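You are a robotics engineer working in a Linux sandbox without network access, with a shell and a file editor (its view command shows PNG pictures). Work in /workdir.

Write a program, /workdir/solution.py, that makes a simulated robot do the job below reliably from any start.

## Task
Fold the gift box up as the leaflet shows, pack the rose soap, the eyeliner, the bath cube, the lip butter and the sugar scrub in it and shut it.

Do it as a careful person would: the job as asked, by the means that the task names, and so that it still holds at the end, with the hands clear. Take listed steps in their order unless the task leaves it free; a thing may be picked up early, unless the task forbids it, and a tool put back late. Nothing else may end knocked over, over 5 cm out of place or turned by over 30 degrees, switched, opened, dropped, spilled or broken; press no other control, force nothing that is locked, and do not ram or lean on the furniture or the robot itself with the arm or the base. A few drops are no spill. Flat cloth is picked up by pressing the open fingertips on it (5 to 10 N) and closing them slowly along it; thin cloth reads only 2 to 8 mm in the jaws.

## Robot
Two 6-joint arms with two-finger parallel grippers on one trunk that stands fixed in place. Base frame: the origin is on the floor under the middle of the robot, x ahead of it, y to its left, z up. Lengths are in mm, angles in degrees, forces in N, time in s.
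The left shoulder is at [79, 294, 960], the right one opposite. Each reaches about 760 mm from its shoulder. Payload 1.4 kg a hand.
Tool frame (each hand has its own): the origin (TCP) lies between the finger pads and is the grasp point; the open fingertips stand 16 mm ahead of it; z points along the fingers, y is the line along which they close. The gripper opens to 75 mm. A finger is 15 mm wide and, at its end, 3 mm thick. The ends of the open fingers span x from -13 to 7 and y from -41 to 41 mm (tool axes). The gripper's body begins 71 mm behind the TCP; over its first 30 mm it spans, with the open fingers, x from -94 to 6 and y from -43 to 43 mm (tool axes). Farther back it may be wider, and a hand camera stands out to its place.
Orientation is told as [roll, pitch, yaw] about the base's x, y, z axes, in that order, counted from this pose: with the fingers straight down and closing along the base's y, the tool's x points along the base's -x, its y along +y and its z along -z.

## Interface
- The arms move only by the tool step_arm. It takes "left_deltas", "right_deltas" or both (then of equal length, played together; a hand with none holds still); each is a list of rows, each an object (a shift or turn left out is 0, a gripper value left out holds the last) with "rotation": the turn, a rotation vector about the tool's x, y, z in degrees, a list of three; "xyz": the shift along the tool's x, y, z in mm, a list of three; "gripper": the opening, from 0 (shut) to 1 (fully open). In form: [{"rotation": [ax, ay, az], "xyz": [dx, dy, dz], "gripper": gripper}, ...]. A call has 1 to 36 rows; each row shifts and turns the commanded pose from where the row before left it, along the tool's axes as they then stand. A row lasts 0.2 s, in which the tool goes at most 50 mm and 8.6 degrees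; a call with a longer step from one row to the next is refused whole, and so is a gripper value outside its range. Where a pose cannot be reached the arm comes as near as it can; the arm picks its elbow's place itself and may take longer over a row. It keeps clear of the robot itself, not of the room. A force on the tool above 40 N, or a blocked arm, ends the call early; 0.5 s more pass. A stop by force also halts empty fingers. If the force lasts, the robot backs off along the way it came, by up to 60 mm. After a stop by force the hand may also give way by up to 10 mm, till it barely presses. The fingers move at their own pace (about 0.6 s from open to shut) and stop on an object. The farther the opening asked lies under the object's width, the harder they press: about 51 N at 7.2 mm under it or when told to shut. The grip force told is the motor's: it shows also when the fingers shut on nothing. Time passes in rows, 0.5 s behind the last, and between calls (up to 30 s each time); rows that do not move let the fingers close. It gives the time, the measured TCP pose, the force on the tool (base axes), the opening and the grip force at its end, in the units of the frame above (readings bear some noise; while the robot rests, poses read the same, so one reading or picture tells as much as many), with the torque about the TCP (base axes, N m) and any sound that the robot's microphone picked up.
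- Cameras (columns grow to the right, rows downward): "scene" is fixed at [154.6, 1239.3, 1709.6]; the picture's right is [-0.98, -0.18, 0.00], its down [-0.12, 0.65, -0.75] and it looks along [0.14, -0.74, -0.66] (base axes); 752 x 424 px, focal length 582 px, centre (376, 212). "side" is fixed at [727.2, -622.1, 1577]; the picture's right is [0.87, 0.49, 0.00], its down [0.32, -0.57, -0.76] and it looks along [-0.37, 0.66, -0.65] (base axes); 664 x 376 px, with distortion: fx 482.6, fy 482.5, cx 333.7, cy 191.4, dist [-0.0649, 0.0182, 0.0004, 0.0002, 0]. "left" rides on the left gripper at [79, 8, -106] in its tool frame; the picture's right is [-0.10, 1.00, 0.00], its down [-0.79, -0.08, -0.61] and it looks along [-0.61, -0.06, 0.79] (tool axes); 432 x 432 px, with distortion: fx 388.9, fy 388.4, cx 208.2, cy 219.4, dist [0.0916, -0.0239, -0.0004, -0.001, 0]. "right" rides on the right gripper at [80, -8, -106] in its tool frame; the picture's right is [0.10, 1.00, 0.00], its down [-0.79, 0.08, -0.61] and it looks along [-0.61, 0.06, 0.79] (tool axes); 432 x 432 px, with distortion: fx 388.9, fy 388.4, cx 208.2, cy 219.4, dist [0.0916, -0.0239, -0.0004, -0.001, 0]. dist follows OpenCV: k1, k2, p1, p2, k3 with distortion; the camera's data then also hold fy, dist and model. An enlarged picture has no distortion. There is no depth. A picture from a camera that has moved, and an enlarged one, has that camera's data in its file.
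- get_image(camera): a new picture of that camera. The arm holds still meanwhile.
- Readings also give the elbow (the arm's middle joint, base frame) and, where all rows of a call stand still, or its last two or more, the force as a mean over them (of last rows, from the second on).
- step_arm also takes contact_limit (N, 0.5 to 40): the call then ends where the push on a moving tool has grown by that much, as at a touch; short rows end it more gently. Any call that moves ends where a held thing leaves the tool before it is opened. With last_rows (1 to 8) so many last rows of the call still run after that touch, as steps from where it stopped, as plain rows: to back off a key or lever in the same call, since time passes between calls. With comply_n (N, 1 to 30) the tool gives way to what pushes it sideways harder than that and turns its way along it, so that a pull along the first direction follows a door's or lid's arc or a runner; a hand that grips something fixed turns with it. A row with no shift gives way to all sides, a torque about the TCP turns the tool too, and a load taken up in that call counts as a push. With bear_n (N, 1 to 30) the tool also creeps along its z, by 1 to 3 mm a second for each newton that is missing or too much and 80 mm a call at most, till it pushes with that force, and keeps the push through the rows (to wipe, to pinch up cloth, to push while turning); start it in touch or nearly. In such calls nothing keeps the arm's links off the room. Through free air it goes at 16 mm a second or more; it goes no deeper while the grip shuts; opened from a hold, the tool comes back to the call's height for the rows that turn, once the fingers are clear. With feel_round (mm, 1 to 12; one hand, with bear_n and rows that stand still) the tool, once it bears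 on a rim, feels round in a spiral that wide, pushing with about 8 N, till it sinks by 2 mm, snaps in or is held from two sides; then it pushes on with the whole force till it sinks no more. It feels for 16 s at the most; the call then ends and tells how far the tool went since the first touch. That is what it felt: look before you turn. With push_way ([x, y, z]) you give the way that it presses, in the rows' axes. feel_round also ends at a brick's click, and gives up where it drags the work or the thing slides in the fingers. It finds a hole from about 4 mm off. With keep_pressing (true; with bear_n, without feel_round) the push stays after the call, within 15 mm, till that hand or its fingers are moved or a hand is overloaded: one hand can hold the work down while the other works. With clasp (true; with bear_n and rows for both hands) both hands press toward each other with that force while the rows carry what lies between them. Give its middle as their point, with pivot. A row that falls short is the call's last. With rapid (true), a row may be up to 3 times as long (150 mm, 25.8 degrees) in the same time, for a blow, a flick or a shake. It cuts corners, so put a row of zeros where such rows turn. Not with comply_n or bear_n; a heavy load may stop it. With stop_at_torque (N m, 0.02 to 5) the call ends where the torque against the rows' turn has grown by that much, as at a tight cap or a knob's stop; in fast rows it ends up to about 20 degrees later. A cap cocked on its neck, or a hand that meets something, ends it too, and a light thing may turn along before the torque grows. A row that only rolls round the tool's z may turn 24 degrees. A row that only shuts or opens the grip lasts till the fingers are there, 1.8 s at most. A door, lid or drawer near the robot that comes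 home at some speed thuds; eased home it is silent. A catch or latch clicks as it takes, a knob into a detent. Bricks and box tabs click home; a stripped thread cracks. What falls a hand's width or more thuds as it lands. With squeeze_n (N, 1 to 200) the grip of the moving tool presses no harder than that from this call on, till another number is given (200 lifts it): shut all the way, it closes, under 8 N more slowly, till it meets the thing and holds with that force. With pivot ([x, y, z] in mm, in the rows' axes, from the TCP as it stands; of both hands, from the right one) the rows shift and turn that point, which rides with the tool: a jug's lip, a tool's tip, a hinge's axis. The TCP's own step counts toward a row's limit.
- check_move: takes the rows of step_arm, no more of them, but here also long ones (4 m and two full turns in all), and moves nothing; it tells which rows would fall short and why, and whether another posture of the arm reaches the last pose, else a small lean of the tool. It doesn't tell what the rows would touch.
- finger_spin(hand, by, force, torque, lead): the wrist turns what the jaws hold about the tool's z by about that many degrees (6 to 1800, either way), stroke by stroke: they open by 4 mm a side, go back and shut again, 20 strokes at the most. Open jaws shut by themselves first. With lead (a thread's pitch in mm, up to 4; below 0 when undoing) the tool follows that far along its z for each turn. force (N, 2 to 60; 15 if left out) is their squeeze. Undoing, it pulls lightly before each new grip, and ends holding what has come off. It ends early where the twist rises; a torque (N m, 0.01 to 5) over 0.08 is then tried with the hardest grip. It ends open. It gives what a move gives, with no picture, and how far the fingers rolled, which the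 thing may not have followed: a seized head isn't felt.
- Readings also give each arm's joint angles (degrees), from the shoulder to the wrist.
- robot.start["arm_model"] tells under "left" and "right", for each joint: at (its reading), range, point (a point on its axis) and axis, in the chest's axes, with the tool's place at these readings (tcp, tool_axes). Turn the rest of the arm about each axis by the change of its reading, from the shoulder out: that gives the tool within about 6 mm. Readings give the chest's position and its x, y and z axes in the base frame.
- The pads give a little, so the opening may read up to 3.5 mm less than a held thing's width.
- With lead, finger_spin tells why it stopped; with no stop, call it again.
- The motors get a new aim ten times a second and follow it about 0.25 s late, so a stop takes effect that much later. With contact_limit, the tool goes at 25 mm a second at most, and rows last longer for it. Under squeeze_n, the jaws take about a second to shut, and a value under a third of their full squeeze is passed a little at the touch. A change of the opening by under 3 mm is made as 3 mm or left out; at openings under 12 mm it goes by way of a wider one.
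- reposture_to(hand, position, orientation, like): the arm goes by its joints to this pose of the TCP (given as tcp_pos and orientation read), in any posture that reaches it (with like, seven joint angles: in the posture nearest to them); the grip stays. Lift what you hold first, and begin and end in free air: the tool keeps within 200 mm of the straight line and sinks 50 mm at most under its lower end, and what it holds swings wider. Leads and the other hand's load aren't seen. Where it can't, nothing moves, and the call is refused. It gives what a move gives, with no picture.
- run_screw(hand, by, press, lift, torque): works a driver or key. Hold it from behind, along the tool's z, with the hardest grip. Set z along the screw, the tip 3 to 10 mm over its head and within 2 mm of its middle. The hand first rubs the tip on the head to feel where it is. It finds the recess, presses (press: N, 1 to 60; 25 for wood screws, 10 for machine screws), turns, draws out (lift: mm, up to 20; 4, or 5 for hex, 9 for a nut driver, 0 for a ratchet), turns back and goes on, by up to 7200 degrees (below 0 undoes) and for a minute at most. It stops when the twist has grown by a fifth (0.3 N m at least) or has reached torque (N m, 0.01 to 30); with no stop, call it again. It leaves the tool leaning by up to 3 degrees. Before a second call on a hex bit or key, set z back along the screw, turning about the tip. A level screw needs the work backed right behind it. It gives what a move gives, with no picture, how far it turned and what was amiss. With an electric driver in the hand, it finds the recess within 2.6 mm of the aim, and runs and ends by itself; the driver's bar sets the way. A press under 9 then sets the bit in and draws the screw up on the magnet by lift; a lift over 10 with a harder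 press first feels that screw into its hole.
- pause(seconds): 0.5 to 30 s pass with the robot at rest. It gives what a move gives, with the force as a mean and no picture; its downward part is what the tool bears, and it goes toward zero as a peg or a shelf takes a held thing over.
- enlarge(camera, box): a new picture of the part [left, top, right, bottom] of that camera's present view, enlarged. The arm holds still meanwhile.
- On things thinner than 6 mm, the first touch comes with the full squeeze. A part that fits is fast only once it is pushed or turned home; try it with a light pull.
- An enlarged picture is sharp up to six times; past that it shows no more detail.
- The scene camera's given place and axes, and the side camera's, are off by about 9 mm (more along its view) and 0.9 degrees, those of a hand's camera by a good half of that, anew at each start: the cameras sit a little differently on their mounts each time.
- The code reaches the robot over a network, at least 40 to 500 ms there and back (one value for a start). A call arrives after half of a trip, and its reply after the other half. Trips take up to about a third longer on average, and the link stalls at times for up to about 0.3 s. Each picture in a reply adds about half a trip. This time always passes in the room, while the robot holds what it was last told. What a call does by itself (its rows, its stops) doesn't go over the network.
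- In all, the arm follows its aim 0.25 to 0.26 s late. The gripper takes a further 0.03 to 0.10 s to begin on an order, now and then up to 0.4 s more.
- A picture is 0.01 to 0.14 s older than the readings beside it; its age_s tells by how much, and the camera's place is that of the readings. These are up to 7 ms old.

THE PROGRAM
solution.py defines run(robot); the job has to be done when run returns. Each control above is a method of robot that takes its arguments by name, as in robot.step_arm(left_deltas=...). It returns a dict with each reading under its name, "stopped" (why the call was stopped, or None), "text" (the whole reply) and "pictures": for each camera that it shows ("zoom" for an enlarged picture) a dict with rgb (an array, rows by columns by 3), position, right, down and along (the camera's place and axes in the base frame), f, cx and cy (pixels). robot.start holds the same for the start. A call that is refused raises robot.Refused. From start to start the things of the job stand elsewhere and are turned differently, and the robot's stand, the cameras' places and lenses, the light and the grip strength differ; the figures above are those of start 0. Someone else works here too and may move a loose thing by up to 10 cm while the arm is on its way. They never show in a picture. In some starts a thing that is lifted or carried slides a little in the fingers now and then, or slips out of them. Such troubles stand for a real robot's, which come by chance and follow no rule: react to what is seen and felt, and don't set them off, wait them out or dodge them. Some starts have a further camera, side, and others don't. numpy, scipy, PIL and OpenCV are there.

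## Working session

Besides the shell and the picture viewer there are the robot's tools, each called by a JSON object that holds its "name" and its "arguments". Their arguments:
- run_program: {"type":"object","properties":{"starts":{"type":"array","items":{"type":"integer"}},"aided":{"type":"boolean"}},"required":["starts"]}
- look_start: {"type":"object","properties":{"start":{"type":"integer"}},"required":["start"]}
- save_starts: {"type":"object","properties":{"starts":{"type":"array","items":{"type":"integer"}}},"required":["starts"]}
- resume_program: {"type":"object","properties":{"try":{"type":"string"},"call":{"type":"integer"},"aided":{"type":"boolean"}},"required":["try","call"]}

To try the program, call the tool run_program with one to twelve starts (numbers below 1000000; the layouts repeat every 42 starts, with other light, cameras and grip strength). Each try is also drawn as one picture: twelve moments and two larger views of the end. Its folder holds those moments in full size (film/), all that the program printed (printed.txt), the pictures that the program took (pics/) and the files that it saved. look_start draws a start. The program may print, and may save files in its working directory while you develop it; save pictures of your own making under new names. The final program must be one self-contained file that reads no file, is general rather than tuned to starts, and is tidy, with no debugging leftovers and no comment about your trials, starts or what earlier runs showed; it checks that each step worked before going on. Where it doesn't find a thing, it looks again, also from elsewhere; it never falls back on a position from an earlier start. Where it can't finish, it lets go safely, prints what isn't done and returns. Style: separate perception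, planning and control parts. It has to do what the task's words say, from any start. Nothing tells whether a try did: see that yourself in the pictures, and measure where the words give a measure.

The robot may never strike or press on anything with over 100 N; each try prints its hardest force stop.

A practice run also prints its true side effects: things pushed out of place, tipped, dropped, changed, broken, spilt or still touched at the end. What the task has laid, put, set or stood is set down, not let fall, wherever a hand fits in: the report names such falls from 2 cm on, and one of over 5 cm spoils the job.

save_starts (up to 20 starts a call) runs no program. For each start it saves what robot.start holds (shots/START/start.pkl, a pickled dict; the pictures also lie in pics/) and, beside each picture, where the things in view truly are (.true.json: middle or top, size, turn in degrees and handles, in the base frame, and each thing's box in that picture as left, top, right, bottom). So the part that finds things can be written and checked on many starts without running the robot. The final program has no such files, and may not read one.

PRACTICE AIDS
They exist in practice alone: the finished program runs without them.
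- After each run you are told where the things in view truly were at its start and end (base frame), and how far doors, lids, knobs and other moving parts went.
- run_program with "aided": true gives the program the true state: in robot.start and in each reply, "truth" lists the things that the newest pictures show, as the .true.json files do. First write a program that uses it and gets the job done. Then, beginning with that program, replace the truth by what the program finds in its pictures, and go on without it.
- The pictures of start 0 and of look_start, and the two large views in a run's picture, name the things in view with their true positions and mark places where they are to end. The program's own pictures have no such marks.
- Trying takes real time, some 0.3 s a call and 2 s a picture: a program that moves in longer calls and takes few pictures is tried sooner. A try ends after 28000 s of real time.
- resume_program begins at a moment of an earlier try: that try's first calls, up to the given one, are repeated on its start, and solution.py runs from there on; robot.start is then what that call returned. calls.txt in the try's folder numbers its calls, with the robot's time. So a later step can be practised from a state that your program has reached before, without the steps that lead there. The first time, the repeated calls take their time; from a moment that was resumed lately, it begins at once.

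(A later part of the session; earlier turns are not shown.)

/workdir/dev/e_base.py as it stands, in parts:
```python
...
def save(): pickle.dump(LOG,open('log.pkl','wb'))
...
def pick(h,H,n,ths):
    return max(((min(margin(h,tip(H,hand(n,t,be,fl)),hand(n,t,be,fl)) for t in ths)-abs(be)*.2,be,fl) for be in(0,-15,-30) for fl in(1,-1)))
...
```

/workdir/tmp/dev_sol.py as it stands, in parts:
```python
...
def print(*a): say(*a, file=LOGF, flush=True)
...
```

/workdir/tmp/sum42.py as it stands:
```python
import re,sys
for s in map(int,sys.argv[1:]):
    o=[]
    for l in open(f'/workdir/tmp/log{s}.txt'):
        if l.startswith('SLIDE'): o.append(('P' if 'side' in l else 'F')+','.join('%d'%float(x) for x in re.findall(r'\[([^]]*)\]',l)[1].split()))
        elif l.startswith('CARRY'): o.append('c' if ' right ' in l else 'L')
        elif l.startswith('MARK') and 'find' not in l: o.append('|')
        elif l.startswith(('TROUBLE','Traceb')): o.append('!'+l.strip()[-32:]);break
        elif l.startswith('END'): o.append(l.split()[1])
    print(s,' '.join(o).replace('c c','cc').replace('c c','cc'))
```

{"name": "run_program", "arguments": {"starts": [700,701,702,703,704,705,706,707,708,709,710,711]}}

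```text
start 700: the program ran to its end; ended at 1312 s after 627 calls; force stops 1, the hardest at 40 N; side effects: none; picture: runs/064_start700/film.png
truly, at the start (base frame, mm): gift box middle [392.0, 109.0, 741.0], turned -7.0 degrees; rose soap middle [429.0, -223.0, 750.0], turned -128.0 degrees; gift box inside top [392.0, 110.0, 743.0], turned -7.0 degrees; eyeliner middle [626.0, -139.0, 749.0], turned -136.0 degrees; bath cube middle [538.0, -172.0, 750.0], turned 163.0 degrees; lip butter middle [353.0, -156.0, 749.0], turned 66.0 degrees; sugar scrub middle [634.0, -308.0, 750.0], turned 85.0 degrees; gift box left side middle [285.0, 121.0, 741.0], turned to -0.0 degrees (shut 90.0, open 0.0); gift box left front ear middle [272.0, 9.0, 741.0], turned to -0.0 degrees (shut 90.0, open 0.0); gift box front wall middle [379.0, -4.0, 741.0], turned to -0.0 degrees (shut 90.0, open 0.0); gift box wall top middle [376.0, -34.0, 741.0], turned to -0.0 degrees (shut 90.0, open 0.0); gift box inner wall middle [372.0, -63.0, 741.0], turned to -0.0 degrees (shut 90.0, open 0.0); gift box left back ear middle [298.0, 233.0, 741.0], turned to 0.0 degrees (shut 90.0, open 0.0); gift box back wall middle [405.0, 221.0, 741.0], turned to -0.0 degrees (shut 90.0, open 0.0); gift box right side middle [500.0, 96.0, 741.0], turned to -0.0 degrees (shut 90.0, open 0.0); gift box right front ear middle [487.0, -16.0, 741.0], turned to -0.0 degrees (shut 90.0, open 0.0)
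truly, at the end (base frame, mm): gift box middle [411.0, 13.0, 741.0], turned 0.0 degrees; rose soap middle [383.0, 50.0, 753.0], turned 180.0 degrees; gift box inside top [411.0, 14.0, 743.0], turned 0.0 degrees; eyeliner middle [409.0, -32.0, 752.0], turned 180.0 degrees; bath cube middle [445.0, 51.0, 753.0], turned -180.0 degrees; lip butter middle [379.0, 4.0, 753.0], turned 65.0 degrees; sugar scrub middle [440.0, 1.0, 753.0], turned 145.0 degrees
truly, parts that move: gift box left side turns from 90 (shut) to 0 (open) degrees: -0 at the start, -0 to 140.2 on the way, 89.7 at the end; gift box left front ear turns from 90 (shut) to 0 (open) degrees: -0 at the start, -8.2 to 150.8 on the way, 89.6 at the end; gift box front wall turns from 90 (shut) to 0 (open) degrees: -0 at the start, -0.2 to 90.6 on the way, 89.5 at the end; gift box wall top turns from 90 (shut) to 0 (open) degrees: -0 at the start, -0 to 89.4 on the way, 88.2 at the end; gift box inner wall turns from 90 (shut) to 0 (open) degrees: -0 at the start, -0.1 to 123.3 on the way, 91.1 at the end; gift box left back ear turns from 90 (shut) to 0 (open) degrees: 0 at the start, -8.4 to 154.5 on the way, 86.9 at the end; gift box back wall turns from 90 (shut) to 0 (open) degrees: -0 at the start, -0.8 to 87.7 on the way, 87.7 at the end; gift box right side turns from 90 (shut) to 0 (open) degrees: -0 at the start, -0 to 146.7 on the way, 89.7 at the end
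The box is folded, packed and shut.

start 701: the program ran to its end; ended at 1398 s after 674 calls; force stops 1, the hardest at 40 N; side effects: none; picture: runs/064_start701/film.png
truly, at the start (base frame, mm): gift box middle [366.0, 305.0, 741.0], turned -12.0 degrees; rose soap middle [277.0, 18.0, 750.0], turned 60.0 degrees; gift box inside top [367.0, 307.0, 743.0], turned -12.0 degrees; eyeliner middle [442.0, -94.0, 749.0], turned 14.0 degrees; bath cube middle [390.0, -14.0, 750.0], turned 81.0 degrees; lip butter middle [267.0, -140.0, 749.0], turned 36.0 degrees; sugar scrub middle [543.0, -161.0, 750.0], turned 157.0 degrees; gift box front wall middle [343.0, 194.0, 741.0], turned to -0.0 degrees (shut 90.0, open 0.0); gift box wall top middle [337.0, 165.0, 741.0], turned to -0.0 degrees (shut 90.0, open 0.0); gift box right side middle [472.0, 283.0, 741.0], turned to -0.0 degrees (shut 90.0, open 0.0); gift box left side middle [261.0, 328.0, 741.0], turned to -0.0 degrees (shut 90.0, open 0.0); gift box right front ear middle [449.0, 173.0, 741.0], turned to -0.0 degrees (shut 90.0, open 0.0); gift box left front ear middle [237.0, 217.0, 741.0], turned to -0.0 degrees (shut 90.0, open 0.0); gift box inner wall middle [331.0, 136.0, 741.0], turned to -0.0 degrees (shut 90.0, open 0.0); gift box back wall middle [390.0, 416.0, 741.0], turned to -0.0 degrees (shut 90.0, open 0.0); gift box right back ear middle [495.0, 393.0, 741.0], turned to 0.0 degrees (shut 90.0, open 0.0)
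truly, at the end (base frame, mm): gift box middle [374.0, 89.0, 741.0], turned 10.0 degrees; rose soap middle [342.0, 121.0, 753.0], turned 10.0 degrees; gift box inside top [373.0, 91.0, 743.0], turned 10.0 degrees; eyeliner middle [381.0, 43.0, 752.0], turned 10.0 degrees; bath cube middle [400.0, 131.0, 753.0], turned 100.0 degrees; sugar scrub middle [403.0, 83.0, 753.0], turned 167.0 degrees
truly, parts that move: gift box front wall turns from 90 (shut) to 0 (open) degrees: -0 at the start, -3.3 to 90.6 on the way, 89.5 at the end; gift box wall top turns from 90 (shut) to 0 (open) degrees: -0 at the start, -4 to 90 on the way, 88.2 at the end; gift box right side turns from 90 (shut) to 0 (open) degrees: -0 at the start, -0 to 144.1 on the way, 89.6 at the end; gift box left side turns from 90 (shut) to 0 (open) degrees: -0 at the start, -0 to 141.6 on the way, 89.6 at the end; gift box right front ear turns from 90 (shut) to 0 (open) degrees: -0 at the start, -17.1 to 145.7 on the way, 89.6 at the end; gift box left front ear turns from 90 (shut) to 0 (open) degrees: -0 at the start, -11.2 to 157.7 on the way, 89.6 at the end; gift box inner wall turns from 90 (shut) to 0 (open) degrees: -0 at the start, -0 to 124 on the way, 91 at the end; gift box back wall turns from 90 (shut) to 0 (open) degrees: -0 at the start, -0.5 to 90.5 on the way, 88.8 at the end
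The box is folded, packed and shut.

start 702: the program ran to its end; ended at 1756 s after 851 calls; force stops 1, the hardest at 40 N; side effects: none; picture: runs/064_start702/film.png
truly, at the start (base frame, mm): gift box middle [417.0, 99.0, 741.0], turned 17.0 degrees; rose soap middle [316.0, -127.0, 750.0], turned 3.0 degrees; gift box inside top [417.0, 101.0, 743.0], turned 17.0 degrees; eyeliner middle [484.0, -355.0, 749.0], turned 58.0 degrees; bath cube middle [285.0, -226.0, 750.0], turned -48.0 degrees; lip butter middle [204.0, -273.0, 749.0], turned 162.0 degrees; sugar scrub middle [401.0, -255.0, 750.0], turned 152.0 degrees; gift box left side middle [314.0, 68.0, 741.0], turned to -0.0 degrees (shut 90.0, open 0.0); gift box left front ear middle [346.0, -40.0, 741.0], turned to -0.0 degrees (shut 90.0, open 0.0); gift box left back ear middle [282.0, 176.0, 741.0], turned to 0.0 degrees (shut 90.0, open 0.0); gift box front wall middle [450.0, -10.0, 741.0], turned to -0.0 degrees (shut 90.0, open 0.0); gift box wall top middle [458.0, -38.0, 741.0], turned to -0.0 degrees (shut 90.0, open 0.0); gift box inner wall middle [466.0, -67.0, 741.0], turned to -0.0 degrees (shut 90.0, open 0.0); gift box back wall middle [385.0, 207.0, 741.0], turned to -0.0 degrees (shut 90.0, open 0.0); gift box left lid wing middle [260.0, 287.0, 741.0], turned to 0.0 degrees (shut 90.0, open 0.0); gift box right side middle [521.0, 130.0, 741.0], turned to -0.0 degrees (shut 90.0, open 0.0)
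truly, at the end (base frame, mm): gift box middle [413.0, -16.0, 741.0], turned -2.0 degrees; rose soap middle [386.0, 20.0, 753.0], turned -2.0 degrees; gift box inside top [413.0, -15.0, 743.0], turned -2.0 degrees; eyeliner middle [411.0, -64.0, 752.0], turned -2.0 degrees; bath cube middle [450.0, 19.0, 753.0], turned -47.0 degrees; lip butter middle [379.0, -25.0, 753.0], turned 160.0 degrees; sugar scrub middle [438.0, -27.0, 753.0], turned 166.0 degrees
truly, parts that move: gift box left side turns from 90 (shut) to 0 (open) degrees: -0 at the start, -0 to 144.4 on the way, 89.6 at the end; gift box left front ear turns from 90 (shut) to 0 (open) degrees: -0 at the start, -18 to 154.3 on the way, 89.6 at the end; gift box left back ear turns from 90 (shut) to 0 (open) degrees: 0 at the start, -18.2 to 155.2 on the way, 89.5 at the end; gift box front wall turns from 90 (shut) to 0 (open) degrees: -0 at the start, -0.5 to 90.5 on the way, 89.5 at the end; gift box wall top turns from 90 (shut) to 0 (open) degrees: -0 at the start, -0 to 88.8 on the way, 87.5 at the end; gift box inner wall turns from 90 (shut) to 0 (open) degrees: -0 at the start, -0 to 125.5 on the way, 91.7 at the end; gift box back wall turns from 90 (shut) to 0 (open) degrees: -0 at the start, -0.7 to 88.2 on the way, 87.6 at the end; gift box left lid wing turns from 90 (shut) to 0 (open) degrees: 0 at the start, 0 to 159.9 on the way, 93.6 at the end
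The box is folded, packed and shut.

start 703: the program ran to its end; ended at 1619 s after 740 calls; force stops 0; side effects: none; picture: runs/064_start703/film.png
truly, at the start (base frame, mm): gift box middle [456.0, 225.0, 741.0], turned 4.0 degrees; rose soap middle [457.0, -154.0, 750.0], turned 98.0 degrees; gift box inside top [456.0, 227.0, 743.0], turned 4.0 degrees; eyeliner middle [276.0, -120.0, 749.0], turned 155.0 degrees; bath cube middle [457.0, -78.0, 750.0], turned -124.0 degrees; lip butter middle [271.0, 81.0, 749.0], turned -19.0 degrees; sugar scrub middle [377.0, -55.0, 750.0], turned -163.0 degrees; gift box left front ear middle [356.0, 105.0, 741.0], turned to -0.0 degrees (shut 90.0, open 0.0); gift box left side middle [348.0, 217.0, 741.0], turned to -0.0 degrees (shut 90.0, open 0.0); gift box front wall middle [464.0, 112.0, 741.0], turned to -0.0 degrees (shut 90.0, open 0.0); gift box wall top middle [466.0, 83.0, 741.0], turned to -0.0 degrees (shut 90.0, open 0.0); gift box left back ear middle [340.0, 330.0, 741.0], turned to 0.0 degrees (shut 90.0, open 0.0); gift box inner wall middle [468.0, 53.0, 741.0], turned to -0.0 degrees (shut 90.0, open 0.0); gift box back wall middle [447.0, 338.0, 741.0], turned to -0.0 degrees (shut 90.0, open 0.0); gift box right front ear middle [572.0, 121.0, 741.0], turned to -0.0 degrees (shut 90.0, open 0.0); gift box right side middle [564.0, 233.0, 741.0], turned to -0.0 degrees (shut 90.0, open 0.0)
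truly, at the end (base frame, mm): gift box middle [395.0, 93.0, 741.0], turned 9.0 degrees; rose soap middle [362.0, 124.0, 753.0], turned 9.0 degrees; gift box inside top [395.0, 95.0, 743.0], turned 9.0 degrees; eyeliner middle [403.0, 46.0, 752.0], turned -171.0 degrees; bath cube middle [426.0, 136.0, 753.0], turned -171.0 degrees; lip butter middle [365.0, 78.0, 753.0], turned -11.0 degrees; sugar scrub middle [424.0, 88.0, 753.0], turned 55.0 degrees
truly, parts that move: gift box left front ear turns from 90 (shut) to 0 (open) degrees: -0 at the start, -5.1 to 151.9 on the way, 89.6 at the end; gift box left side turns from 90 (shut) to 0 (open) degrees: -0 at the start, -0 to 138.2 on the way, 89.6 at the end; gift box front wall turns from 90 (shut) to 0 (open) degrees: -0 at the start, -0.2 to 90.9 on the way, 89.5 at the end; gift box wall top turns from 90 (shut) to 0 (open) degrees: -0 at the start, -0 to 90.3 on the way, 88.9 at the end; gift box left back ear turns from 90 (shut) to 0 (open) degrees: 0 at the start, -5.3 to 155.5 on the way, 89.5 at the end; gift box inner wall turns from 90 (shut) to 0 (open) degrees: -0 at the start, -0 to 123.9 on the way, 90.4 at the end; gift box back wall turns from 90 (shut) to 0 (open) degrees: -0 at the start, -0.7 to 90.5 on the way, 87.6 at the end; gift box right front ear turns from 90 (shut) to 0 (open) degrees: -0 at the start, -23.6 to 143.7 on the way, 89.6 at the end
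The box is folded, packed and shut.

start 704: the program ran to its end; ended at 1335 s after 679 calls; force stops 1, the hardest at 40 N; side effects: none; picture: runs/064_start704/film.png
truly, at the start (base frame, mm): gift box middle [411.0, 189.0, 741.0], turned -25.0 degrees; rose soap middle [260.0, -108.0, 750.0], turned -77.0 degrees; gift box inside top [411.0, 191.0, 743.0], turned -25.0 degrees; eyeliner middle [354.0, -112.0, 749.0], turned -79.0 degrees; bath cube middle [501.0, -107.0, 750.0], turned -150.0 degrees; lip butter middle [382.0, -221.0, 749.0], turned -15.0 degrees; sugar scrub middle [507.0, -239.0, 750.0], turned -160.0 degrees; gift box left front ear middle [265.0, 134.0, 741.0], turned to -0.0 degrees (shut 90.0, open 0.0); gift box front wall middle [362.0, 87.0, 741.0], turned to -0.0 degrees (shut 90.0, open 0.0); gift box wall top middle [349.0, 60.0, 741.0], turned to -0.0 degrees (shut 90.0, open 0.0); gift box inner wall middle [337.0, 33.0, 741.0], turned to -0.0 degrees (shut 90.0, open 0.0); gift box left side middle [313.0, 236.0, 741.0], turned to -0.0 degrees (shut 90.0, open 0.0); gift box right front ear middle [460.0, 41.0, 741.0], turned to -0.0 degrees (shut 90.0, open 0.0); gift box right side middle [508.0, 143.0, 741.0], turned to -0.0 degrees (shut 90.0, open 0.0); gift box left back ear middle [361.0, 337.0, 741.0], turned to 0.0 degrees (shut 90.0, open 0.0); gift box back wall middle [459.0, 292.0, 741.0], turned to -0.0 degrees (shut 90.0, open 0.0)
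truly, at the end (base frame, mm): gift box middle [380.0, 91.0, 741.0], turned 10.0 degrees; rose soap middle [344.0, 122.0, 753.0], turned 10.0 degrees; gift box inside top [380.0, 92.0, 743.0], turned 10.0 degrees; eyeliner middle [388.0, 44.0, 752.0], turned 9.0 degrees; bath cube middle [405.0, 134.0, 753.0], turned -170.0 degrees; lip butter middle [351.0, 77.0, 753.0], turned -5.0 degrees; sugar scrub middle [409.0, 87.0, 753.0], turned -150.0 degrees
truly, parts that move: gift box left front ear turns from 90 (shut) to 0 (open) degrees: -0 at the start, -7.8 to 152.5 on the way, 89.6 at the end; gift box front wall turns from 90 (shut) to 0 (open) degrees: -0 at the start, -0.4 to 90.8 on the way, 89.5 at the end; gift box wall top turns from 90 (shut) to 0 (open) degrees: -0 at the start, -0 to 89.8 on the way, 88.6 at the end; gift box inner wall turns from 90 (shut) to 0 (open) degrees: -0 at the start, -0 to 122 on the way, 90.6 at the end; gift box left side turns from 90 (shut) to 0 (open) degrees: -0 at the start, -0 to 140 on the way, 89.6 at the end; gift box right front ear turns from 90 (shut) to 0 (open) degrees: -0 at the start, -18.9 to 148.6 on the way, 89.6 at the end; gift box right side turns from 90 (shut) to 0 (open) degrees: -0 at the start, -0 to 144.9 on the way, 89.6 at the end; gift box left back ear turns from 90 (shut) to 0 (open) degrees: 0 at the start, -8.1 to 153.7 on the way, 89.5 at the end
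The box is folded, packed and shut.

start 705: the program ran to its end; ended at 1636 s after 767 calls; force stops 1, the hardest at 40 N; side effects: none; picture: runs/064_start705/film.png
truly, at the start (base frame, mm): gift box middle [427.0, 309.0, 741.0], turned -5.0 degrees; rose soap middle [697.0, 54.0, 750.0], turned 131.0 degrees; gift box inside top [427.0, 311.0, 743.0], turned -5.0 degrees; eyeliner middle [639.0, -104.0, 749.0], turned -115.0 degrees; bath cube middle [442.0, 40.0, 750.0], turned 156.0 degrees; lip butter middle [360.0, -131.0, 749.0], turned -77.0 degrees; sugar scrub middle [590.0, 80.0, 750.0], turned 50.0 degrees; gift box left front ear middle [310.0, 206.0, 741.0], turned to -0.0 degrees (shut 90.0, open 0.0); gift box wall top middle [415.0, 167.0, 741.0], turned to -0.0 degrees (shut 90.0, open 0.0); gift box inner wall middle [413.0, 137.0, 741.0], turned to -0.0 degrees (shut 90.0, open 0.0); gift box front wall middle [418.0, 196.0, 741.0], turned to -0.0 degrees (shut 90.0, open 0.0); gift box left side middle [319.0, 318.0, 741.0], turned to -0.0 degrees (shut 90.0, open 0.0); gift box right front ear middle [526.0, 188.0, 741.0], turned to -0.0 degrees (shut 90.0, open 0.0); gift box left back ear middle [329.0, 430.0, 741.0], turned to 0.0 degrees (shut 90.0, open 0.0); gift box right side middle [535.0, 301.0, 741.0], turned to -0.0 degrees (shut 90.0, open 0.0); gift box back wall middle [437.0, 422.0, 741.0], turned to -0.0 degrees (shut 90.0, open 0.0)
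truly, at the end (base frame, mm): gift box middle [408.0, 28.0, 741.0], turned 10.0 degrees; rose soap middle [374.0, 60.0, 753.0], turned 159.0 degrees; gift box inside top [408.0, 30.0, 743.0], turned 10.0 degrees; eyeliner middle [416.0, -20.0, 752.0], turned -171.0 degrees; bath cube middle [437.0, 68.0, 753.0], turned 114.0 degrees; lip butter middle [380.0, 11.0, 753.0], turned -82.0 degrees; sugar scrub middle [440.0, 20.0, 753.0], turned 59.0 degrees
truly, parts that move: gift box left front ear turns from 90 (shut) to 0 (open) degrees: -0 at the start, -7.1 to 160.3 on the way, 89.6 at the end; gift box wall top turns from 90 (shut) to 0 (open) degrees: -0 at the start, -0.1 to 90.4 on the way, 90.3 at the end; gift box inner wall turns from 90 (shut) to 0 (open) degrees: -0 at the start, -0 to 123.2 on the way, 88.9 at the end; gift box front wall turns from 90 (shut) to 0 (open) degrees: -0 at the start, -0.1 to 90.9 on the way, 89.5 at the end; gift box left side turns from 90 (shut) to 0 (open) degrees: -0 at the start, -0 to 139.6 on the way, 89.6 at the end; gift box right front ear turns from 90 (shut) to 0 (open) degrees: -0 at the start, -11.8 to 153.1 on the way, 89.6 at the end; gift box left back ear turns from 90 (shut) to 0 (open) degrees: 0 at the start, -7.3 to 143.2 on the way, 85.3 at the end; gift box right side turns from 90 (shut) to 0 (open) degrees: -0 at the start, -0 to 141.9 on the way, 89.6 at the end
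The box is folded, packed and shut.

start 706: the program ran to its end; ended at 1816 s after 863 calls; force stops 0; side effects: none; picture: runs/064_start706/film.png
truly, at the start (base frame, mm): gift box middle [482.0, 201.0, 741.0], turned 6.0 degrees; rose soap middle [525.0, -59.0, 750.0], turned 133.0 degrees; gift box inside top [482.0, 202.0, 743.0], turned 6.0 degrees; eyeliner middle [591.0, -180.0, 749.0], turned 12.0 degrees; bath cube middle [648.0, -96.0, 750.0], turned -142.0 degrees; lip butter middle [498.0, -213.0, 749.0], turned -23.0 degrees; sugar scrub middle [416.0, -145.0, 750.0], turned 29.0 degrees; gift box left front ear middle [386.0, 78.0, 741.0], turned to -0.0 degrees (shut 90.0, open 0.0); gift box left side middle [374.0, 190.0, 741.0], turned to -0.0 degrees (shut 90.0, open 0.0); gift box front wall middle [493.0, 88.0, 741.0], turned to -0.0 degrees (shut 90.0, open 0.0); gift box left back ear middle [363.0, 302.0, 741.0], turned to 0.0 degrees (shut 90.0, open 0.0); gift box wall top middle [496.0, 58.0, 741.0], turned to -0.0 degrees (shut 90.0, open 0.0); gift box inner wall middle [499.0, 29.0, 741.0], turned to -0.0 degrees (shut 90.0, open 0.0); gift box back wall middle [470.0, 313.0, 741.0], turned to -0.0 degrees (shut 90.0, open 0.0); gift box right front ear middle [600.0, 99.0, 741.0], turned to -0.0 degrees (shut 90.0, open 0.0); gift box right side middle [589.0, 211.0, 741.0], turned to -0.0 degrees (shut 90.0, open 0.0)
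truly, at the end (base frame, mm): gift box middle [466.0, -83.0, 741.0], turned 0.0 degrees; rose soap middle [441.0, -45.0, 753.0], turned 180.0 degrees; gift box inside top [466.0, -81.0, 743.0], turned 0.0 degrees; eyeliner middle [468.0, -129.0, 752.0], turned 0.0 degrees; bath cube middle [502.0, -48.0, 753.0], turned 166.0 degrees; lip butter middle [434.0, -90.0, 753.0], turned -38.0 degrees; sugar scrub middle [495.0, -90.0, 753.0], turned 74.0 degrees
truly, parts that move: gift box left front ear turns from 90 (shut) to 0 (open) degrees: -0 at the start, -4.8 to 152.4 on the way, 89.6 at the end; gift box left side turns from 90 (shut) to 0 (open) degrees: -0 at the start, -0 to 137.9 on the way, 89.6 at the end; gift box front wall turns from 90 (shut) to 0 (open) degrees: -0 at the start, -2.3 to 90.6 on the way, 89.5 at the end; gift box left back ear turns from 90 (shut) to 0 (open) degrees: 0 at the start, -4.9 to 152.9 on the way, 89.5 at the end; gift box wall top turns from 90 (shut) to 0 (open) degrees: -0 at the start, -4.7 to 90.7 on the way, 89.1 at the end; gift box inner wall turns from 90 (shut) to 0 (open) degrees: -0 at the start, -0 to 122.4 on the way, 90.1 at the end; gift box back wall turns from 90 (shut) to 0 (open) degrees: -0 at the start, -0.3 to 87.7 on the way, 87.7 at the end; gift box right front ear turns from 90 (shut) to 0 (open) degrees: -0 at the start, -18.5 to 153.9 on the way, 89.6 at the end
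The box is folded, packed and shut.

start 707: the program ran to its end; ended at 1628 s after 735 calls; force stops 0; side effects: none; picture: runs/064_start707/film.png
truly, at the start (base frame, mm): gift box middle [351.0, 242.0, 741.0], turned 7.0 degrees; rose soap middle [218.0, 30.0, 750.0], turned 101.0 degrees; gift box inside top [351.0, 244.0, 743.0], turned 7.0 degrees; eyeliner middle [375.0, -59.0, 749.0], turned -53.0 degrees; bath cube middle [320.0, -161.0, 750.0], turned -150.0 degrees; lip butter middle [229.0, -146.0, 749.0], turned -33.0 degrees; sugar scrub middle [453.0, -48.0, 750.0], turned 69.0 degrees; gift box front wall middle [366.0, 130.0, 741.0], turned to -0.0 degrees (shut 90.0, open 0.0); gift box wall top middle [370.0, 100.0, 741.0], turned to -0.0 degrees (shut 90.0, open 0.0); gift box left side middle [244.0, 228.0, 741.0], turned to -0.0 degrees (shut 90.0, open 0.0); gift box left front ear middle [259.0, 116.0, 741.0], turned to -0.0 degrees (shut 90.0, open 0.0); gift box inner wall middle [374.0, 71.0, 741.0], turned to -0.0 degrees (shut 90.0, open 0.0); gift box right side middle [459.0, 256.0, 741.0], turned to -0.0 degrees (shut 90.0, open 0.0); gift box right front ear middle [473.0, 144.0, 741.0], turned to -0.0 degrees (shut 90.0, open 0.0); gift box back wall middle [337.0, 354.0, 741.0], turned to -0.0 degrees (shut 90.0, open 0.0); gift box left back ear middle [230.0, 340.0, 741.0], turned to 0.0 degrees (shut 90.0, open 0.0)
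truly, at the end (base frame, mm): gift box middle [385.0, 67.0, 741.0], turned 10.0 degrees; rose soap middle [352.0, 97.0, 753.0], turned -140.0 degrees; gift box inside top [385.0, 69.0, 743.0], turned 10.0 degrees; eyeliner middle [390.0, 19.0, 752.0], turned 10.0 degrees; bath cube middle [410.0, 108.0, 753.0], turned -80.0 degrees; lip butter middle [358.0, 51.0, 752.0], turned -23.0 degrees; sugar scrub middle [415.0, 63.0, 753.0], turned 79.0 degrees
truly, parts that move: gift box front wall turns from 90 (shut) to 0 (open) degrees: -0 at the start, -0.3 to 90.6 on the way, 89.5 at the end; gift box wall top turns from 90 (shut) to 0 (open) degrees: -0 at the start, -0 to 89.1 on the way, 87.9 at the end; gift box left side turns from 90 (shut) to 0 (open) degrees: -0 at the start, -0 to 140.3 on the way, 89.6 at the end; gift box left front ear turns from 90 (shut) to 0 (open) degrees: -0 at the start, -8.4 to 157.8 on the way, 89.6 at the end; gift box inner wall turns from 90 (shut) to 0 (open) degrees: -0 at the start, -0 to 125.3 on the way, 91.4 at the end; gift box right side turns from 90 (shut) to 0 (open) degrees: -0 at the start, -0 to 141.9 on the way, 89.6 at the end; gift box right front ear turns from 90 (shut) to 0 (open) degrees: -0 at the start, -11.8 to 151.9 on the way, 89.6 at the end; gift box back wall turns from 90 (shut) to 0 (open) degrees: -0 at the start, -0.6 to 89.8 on the way, 87.6 at the end
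The box is folded, packed and shut.

start 708: the program ran to its end; ended at 1771 s after 847 calls; force stops 0; side effects: none; picture: runs/064_start708/film.png
truly, at the start (base frame, mm): gift box middle [465.0, 211.0, 741.0], turned 2.0 degrees; rose soap middle [330.0, -155.0, 750.0], turned -106.0 degrees; gift box inside top [465.0, 212.0, 743.0], turned 2.0 degrees; eyeliner middle [584.0, -244.0, 749.0], turned 118.0 degrees; bath cube middle [696.0, -87.0, 750.0], turned 168.0 degrees; lip butter middle [433.0, -186.0, 749.0], turned -159.0 degrees; sugar scrub middle [541.0, -57.0, 750.0], turned -84.0 degrees; gift box left side middle [357.0, 207.0, 741.0], turned to -0.0 degrees (shut 90.0, open 0.0); gift box left front ear middle [361.0, 95.0, 741.0], turned to -0.0 degrees (shut 90.0, open 0.0); gift box front wall middle [469.0, 97.0, 741.0], turned to -0.0 degrees (shut 90.0, open 0.0); gift box wall top middle [470.0, 68.0, 741.0], turned to -0.0 degrees (shut 90.0, open 0.0); gift box left back ear middle [353.0, 319.0, 741.0], turned to 0.0 degrees (shut 90.0, open 0.0); gift box inner wall middle [471.0, 38.0, 741.0], turned to -0.0 degrees (shut 90.0, open 0.0); gift box back wall middle [461.0, 324.0, 741.0], turned to -0.0 degrees (shut 90.0, open 0.0); gift box right side middle [573.0, 214.0, 741.0], turned to -0.0 degrees (shut 90.0, open 0.0); gift box right front ear middle [577.0, 102.0, 741.0], turned to -0.0 degrees (shut 90.0, open 0.0)
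truly, at the end (base frame, mm): gift box middle [434.0, -24.0, 741.0], turned 10.0 degrees; rose soap middle [402.0, 6.0, 753.0], turned -156.0 degrees; gift box inside top [433.0, -23.0, 743.0], turned 10.0 degrees; eyeliner middle [445.0, -71.0, 752.0], turned 10.0 degrees; bath cube middle [461.0, 19.0, 753.0], turned -125.0 degrees; lip butter middle [405.0, -38.0, 753.0], turned -148.0 degrees; sugar scrub middle [463.0, -29.0, 753.0], turned -72.0 degrees
truly, parts that move: gift box left side turns from 90 (shut) to 0 (open) degrees: -0 at the start, -0 to 137.3 on the way, 89.6 at the end; gift box left front ear turns from 90 (shut) to 0 (open) degrees: -0 at the start, -3.9 to 152.7 on the way, 89.6 at the end; gift box front wall turns from 90 (shut) to 0 (open) degrees: -0 at the start, -0.1 to 90.8 on the way, 89.5 at the end; gift box wall top turns from 90 (shut) to 0 (open) degrees: -0 at the start, -0.1 to 88.4 on the way, 88 at the end; gift box left back ear turns from 90 (shut) to 0 (open) degrees: 0 at the start, -3.9 to 154.8 on the way, 90.3 at the end; gift box inner wall turns from 90 (shut) to 0 (open) degrees: -0 at the start, -0.1 to 121.7 on the way, 91.2 at the end; gift box back wall turns from 90 (shut) to 0 (open) degrees: -0 at the start, -0.6 to 90.5 on the way, 88.4 at the end; gift box right side turns from 90 (shut) to 0 (open) degrees: -0 at the start, -0 to 141.6 on the way, 89.1 at the end
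The box is folded, packed and shut.

start 709: the program ran to its end; ended at 1696 s after 843 calls; force stops 0; side effects: none; picture: runs/064_start709/film.png
truly, at the start (base frame, mm): gift box middle [493.0, 233.0, 741.0], turned -19.0 degrees; rose soap middle [325.0, -47.0, 750.0], turned -81.0 degrees; gift box inside top [493.0, 235.0, 743.0], turned -19.0 degrees; eyeliner middle [630.0, -138.0, 749.0], turned 176.0 degrees; bath cube middle [515.0, -36.0, 750.0], turned -55.0 degrees; lip butter middle [389.0, -179.0, 749.0], turned -6.0 degrees; sugar scrub middle [613.0, -78.0, 750.0], turned 70.0 degrees; gift box left front ear middle [354.0, 162.0, 741.0], turned to -0.0 degrees (shut 90.0, open 0.0); gift box inner wall middle [437.0, 70.0, 741.0], turned to -0.0 degrees (shut 90.0, open 0.0); gift box wall top middle [447.0, 98.0, 741.0], turned to -0.0 degrees (shut 90.0, open 0.0); gift box front wall middle [456.0, 126.0, 741.0], turned to -0.0 degrees (shut 90.0, open 0.0); gift box left side middle [390.0, 268.0, 741.0], turned to -0.0 degrees (shut 90.0, open 0.0); gift box right front ear middle [559.0, 92.0, 741.0], turned to -0.0 degrees (shut 90.0, open 0.0); gift box left back ear middle [427.0, 375.0, 741.0], turned to 0.0 degrees (shut 90.0, open 0.0); gift box right side middle [595.0, 198.0, 741.0], turned to -0.0 degrees (shut 90.0, open 0.0); gift box back wall middle [529.0, 340.0, 741.0], turned to -0.0 degrees (shut 90.0, open 0.0)
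truly, at the end (base frame, mm): gift box middle [424.0, 51.0, 741.0], turned 11.0 degrees; rose soap middle [388.0, 81.0, 753.0], turned -6.0 degrees; gift box inside top [423.0, 53.0, 743.0], turned 11.0 degrees; eyeliner middle [434.0, 6.0, 752.0], turned -169.0 degrees; bath cube middle [448.0, 95.0, 753.0], turned -80.0 degrees; lip butter middle [396.0, 36.0, 753.0], turned -11.0 degrees; sugar scrub middle [455.0, 49.0, 753.0], turned 79.0 degrees
truly, parts that move: gift box left front ear turns from 90 (shut) to 0 (open) degrees: -0 at the start, -6.1 to 148.6 on the way, 89.6 at the end; gift box inner wall turns from 90 (shut) to 0 (open) degrees: -0 at the start, -0 to 124.1 on the way, 90.9 at the end; gift box wall top turns from 90 (shut) to 0 (open) degrees: -0 at the start, -0.2 to 90 on the way, 88.3 at the end; gift box front wall turns from 90 (shut) to 0 (open) degrees: -0 at the start, -0.1 to 90.8 on the way, 89.5 at the end; gift box left side turns from 90 (shut) to 0 (open) degrees: -0 at the start, -0 to 138.8 on the way, 89.6 at the end; gift box right front ear turns from 90 (shut) to 0 (open) degrees: -0 at the start, -27.8 to 143.4 on the way, 89.6 at the end; gift box left back ear turns from 90 (shut) to 0 (open) degrees: 0 at the start, -6.2 to 150.2 on the way, 89.5 at the end; gift box right side turns from 90 (shut) to 0 (open) degrees: -0 at the start, -0 to 148.4 on the way, 89.6 at the end
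The box is folded, packed and shut.

start 710: the program ran to its end; ended at 1669 s after 859 calls; force stops 1, the hardest at 40 N; side effects: none; picture: runs/064_start710/film.png
truly, at the start (base frame, mm): gift box middle [498.0, 166.0, 741.0], turned -8.0 degrees; rose soap middle [410.0, -244.0, 750.0], turned -8.0 degrees; gift box inside top [498.0, 168.0, 743.0], turned -8.0 degrees; eyeliner middle [572.0, -225.0, 749.0], turned 40.0 degrees; bath cube middle [409.0, -76.0, 750.0], turned 108.0 degrees; lip butter middle [512.0, -98.0, 749.0], turned -171.0 degrees; sugar scrub middle [686.0, -267.0, 750.0], turned 19.0 degrees; gift box left front ear middle [375.0, 70.0, 741.0], turned to -0.0 degrees (shut 90.0, open 0.0); gift box inner wall middle [473.0, -4.0, 741.0], turned to -0.0 degrees (shut 90.0, open 0.0); gift box left side middle [391.0, 182.0, 741.0], turned to -0.0 degrees (shut 90.0, open 0.0); gift box wall top middle [478.0, 25.0, 741.0], turned to -0.0 degrees (shut 90.0, open 0.0); gift box front wall middle [482.0, 54.0, 741.0], turned to -0.0 degrees (shut 90.0, open 0.0); gift box left back ear middle [407.0, 293.0, 741.0], turned to 0.0 degrees (shut 90.0, open 0.0); gift box right front ear middle [589.0, 40.0, 741.0], turned to -0.0 degrees (shut 90.0, open 0.0); gift box back wall middle [514.0, 278.0, 741.0], turned to -0.0 degrees (shut 90.0, open 0.0); gift box right side middle [605.0, 151.0, 741.0], turned to -0.0 degrees (shut 90.0, open 0.0)
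truly, at the end (base frame, mm): gift box middle [452.0, -42.0, 741.0], turned 1.0 degrees; rose soap middle [423.0, -5.0, 753.0], turned 0.0 degrees; gift box inside top [452.0, -40.0, 743.0], turned 1.0 degrees; eyeliner middle [452.0, -89.0, 752.0], turned 1.0 degrees; bath cube middle [486.0, -5.0, 753.0], turned 90.0 degrees; lip butter middle [421.0, -53.0, 753.0], turned -141.0 degrees; sugar scrub middle [480.0, -46.0, 753.0], turned 80.0 degrees
truly, parts that move: gift box left front ear turns from 90 (shut) to 0 (open) degrees: -0 at the start, -9.8 to 152.9 on the way, 89.6 at the end; gift box inner wall turns from 90 (shut) to 0 (open) degrees: -0 at the start, -0 to 123.1 on the way, 89.5 at the end; gift box left side turns from 90 (shut) to 0 (open) degrees: -0 at the start, -0 to 139.2 on the way, 89.6 at the end; gift box wall top turns from 90 (shut) to 0 (open) degrees: -0 at the start, -0 to 91.2 on the way, 89.7 at the end; gift box front wall turns from 90 (shut) to 0 (open) degrees: -0 at the start, -0.1 to 90.6 on the way, 89.5 at the end; gift box left back ear turns from 90 (shut) to 0 (open) degrees: 0 at the start, -9.8 to 155.3 on the way, 89.9 at the end; gift box right front ear turns from 90 (shut) to 0 (open) degrees: -0 at the start, -12.8 to 156.3 on the way, 89.6 at the end; gift box back wall turns from 90 (shut) to 0 (open) degrees: -0 at the start, -0.5 to 90.5 on the way, 88.6 at the end
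The box is folded, packed and shut.

start 711: the program ran to its end; ended at 1767 s after 841 calls; force stops 0; side effects: none; picture: runs/064_start711/film.png
truly, at the start (base frame, mm): gift box middle [409.0, 241.0, 741.0], turned 42.0 degrees; rose soap middle [440.0, -29.0, 750.0], turned -2.0 degrees; gift box inside top [408.0, 243.0, 743.0], turned 42.0 degrees; eyeliner middle [233.0, 34.0, 749.0], turned 158.0 degrees; bath cube middle [272.0, -84.0, 750.0], turned 82.0 degrees; lip butter middle [363.0, -1.0, 749.0], turned -153.0 degrees; sugar scrub middle [491.0, -134.0, 750.0], turned 51.0 degrees; gift box left side middle [328.0, 169.0, 741.0], turned to -0.0 degrees (shut 90.0, open 0.0); gift box left back ear middle [253.0, 253.0, 741.0], turned to 0.0 degrees (shut 90.0, open 0.0); gift box left front ear middle [404.0, 86.0, 741.0], turned to -0.0 degrees (shut 90.0, open 0.0); gift box back wall middle [333.0, 326.0, 741.0], turned to -0.0 degrees (shut 90.0, open 0.0); gift box left lid wing middle [186.0, 343.0, 741.0], turned to 0.0 degrees (shut 90.0, open 0.0); gift box front wall middle [485.0, 157.0, 741.0], turned to -0.0 degrees (shut 90.0, open 0.0); gift box wall top middle [505.0, 135.0, 741.0], turned to -0.0 degrees (shut 90.0, open 0.0); gift box lid middle [261.0, 406.0, 741.0], turned to 0.0 degrees (shut 90.0, open 0.0); gift box right side middle [489.0, 314.0, 741.0], turned to -0.0 degrees (shut 90.0, open 0.0)
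truly, at the end (base frame, mm): gift box middle [400.0, 58.0, 741.0], turned 8.0 degrees; rose soap middle [371.0, 91.0, 753.0], turned 8.0 degrees; gift box inside top [400.0, 60.0, 743.0], turned 8.0 degrees; eyeliner middle [407.0, 9.0, 752.0], turned -172.0 degrees; bath cube middle [427.0, 99.0, 753.0], turned 98.0 degrees; lip butter middle [371.0, 44.0, 753.0], turned -145.0 degrees; sugar scrub middle [431.0, 54.0, 753.0], turned 44.0 degrees
truly, parts that move: gift box left side turns from 90 (shut) to 0 (open) degrees: -0 at the start, -0 to 143.5 on the way, 89.6 at the end; gift box left back ear turns from 90 (shut) to 0 (open) degrees: 0 at the start, -15.7 to 153.1 on the way, 89.5 at the end; gift box left front ear turns from 90 (shut) to 0 (open) degrees: -0 at the start, -15.3 to 154.4 on the way, 89.6 at the end; gift box back wall turns from 90 (shut) to 0 (open) degrees: -0 at the start, -0.5 to 87.7 on the way, 87.7 at the end; gift box left lid wing turns from 90 (shut) to 0 (open) degrees: 0 at the start, 0 to 162.5 on the way, 94.8 at the end; gift box front wall turns from 90 (shut) to 0 (open) degrees: -0 at the start, -2.8 to 90.5 on the way, 89.5 at the end; gift box wall top turns from 90 (shut) to 0 (open) degrees: -0 at the start, -3.4 to 89.3 on the way, 87.8 at the end; gift box lid turns from 90 (shut) to 0 (open) degrees: 0 at the start, -0.1 to 93.6 on the way, 93.6 at the end
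The box is folded, packed and shut.
```

```bash
cd /workdir; python3 tmp/sum42.py 3 11 21 22 35 29 24 8; ls runs/064_start701 runs/064_start701/film; ls runs/064_start701/pics | tail -24; python3 -c "
from PIL import Image
print(Image.open('runs/064_start701/film.png').size)"; cat tmp/mont.py
```

```text
3 | P395,135,-10 | P395,135,0 | P415,90,-10 P415,45,0 | | | ccccccc | | t851
11 P375,90,20 | P395,135,-10 | P395,135,0 | P415,45,0 | | | ccccccc | | t854
21 c P375,90,20 | P395,180,0 P355,135,10 P355,135,-10 c P375,90,20 | | P395,135,0 P395,135,10 | P375,90,10 | | ccccc | | t929
22 | c P355,135,-10 L P395,180,10 | | | P375,90,10 | | ccc L c | | t879
35 P395,180,20 | P435,180,0 cc P375,90,-10 P415,135,0 | | | P375,90,10 | | c L ccccc | | t926
29 | cc P435,135,0 | | | P375,90,10 | | L cccc | | t857
24 | | P395,135,0 | P395,90,0 | P375,90,10 | | cccc L c | | t849
8 | P355,270,-10 P375,270,10 cc P435,135,20 | | | c P375,90,10 | | cc L c L | | t932
runs/064_start701:
calls.txt
film
film.png
pics
printed.txt
solution.py

runs/064_start701/film:
00_0s.png
01_47s.png
02_79s.png
03_123s.png
04_197s.png
05_309s.png
06_488s.png
07_636s.png
08_787s.png
09_930s.png
10_1153s.png
11_1398s.png
622_left.json
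622_left.png
634_left.json
634_left.png
637_right.json
637_right.png
652_right.json
652_right.png
654_right.json
654_right.png
668_right.json
668_right.png
670_right.json
670_right.png
685_right.json
685_right.png
687_right.json
687_right.png
701_right.json
701_right.png
728_zoom.json
728_zoom.png
730_right.json
730_right.png
(1280, 1000)
import sys
from PIL import Image, ImageDraw
def mont(files, out, cols, scale=1.0, labels=None):
    ims=[Image.open(f).convert('RGB') for f in files]
    w=max(i.width for i in ims); h=max(i.height for i in ims)
    w=int(w*scale);h=int(h*scale)
    rows=(len(ims)+cols-1)//cols
    M=Image.new('RGB',(w*cols,h*rows))
    for k,i in enumerate(ims):
        i=i.resize((int(i.width*scale),int(i.height*scale)),Image.LANCZOS)
        d=ImageDraw.Draw(i); d.text((3,3),labels[k] if labels else '/'.join(files[k].split('/')[-3:]),fill=(255,255,0))
        M.paste(i,((k%cols)*w,(k//cols)*h))
    M.save(out)
if __name__=='__main__':
    mont(sys.argv[4:],sys.argv[1],int(sys.argv[2]),float(sys.argv[3]))
```

View /workdir/runs/064_start701/film.png

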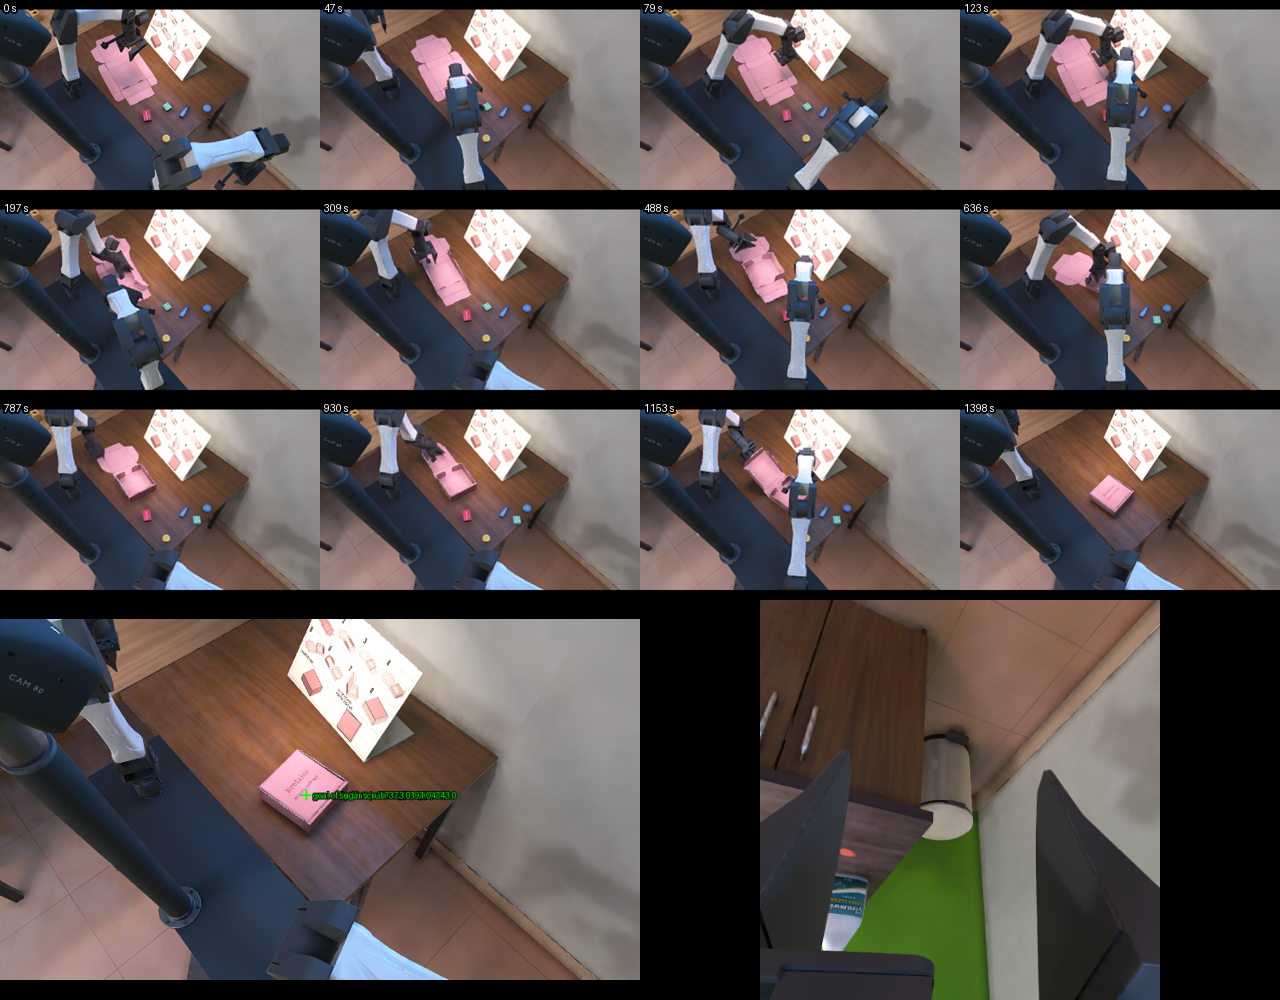

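```bash
cd /workdir && cat > tmp/ends.py <<'E'
import sys,glob
sys.path.insert(0,'/workdir/tmp')
from PIL import Image, ImageDraw
r=sys.argv[1]
ds=sorted(glob.glob(f'/workdir/runs/{r}_*'))
def sheet(pick,out,S=400):
    M=Image.new('RGB',(S*4,S*((len(ds)+3)//4)))
    for k,d in enumerate(ds):
        f=pick(sorted(glob.glob(d+'/pics/*.png'),key=lambda f:int(f.split('/')[-1].split('_')[0])))
        i=Image.open(f).convert('RGB'); s=S/max(i.size); i=i.resize((int(i.width*s),int(i.height*s)),Image.LANCZOS)
        ImageDraw.Draw(i).text((3,3),d[-8:]+' '+f.split('/')[-1],fill=(255,255,0)); M.paste(i,((k%4)*S,(k//4)*S))
    M.save(out)
def lastzoom(F): return max(i for i,f in enumerate(F) if 'zoom' in f)
sheet(lambda F:F[lastzoom(F)-1],'/workdir/tmp/e_packed.png',360)
sheet(lambda F:F[-1],'/workdir/tmp/e_shut.png',360)
sheet(lambda F:F[lastzoom(F)],'/workdir/tmp/e_zoom.png',360)
E
python3 tmp/ends.py 064
```

```text
(no output)
```

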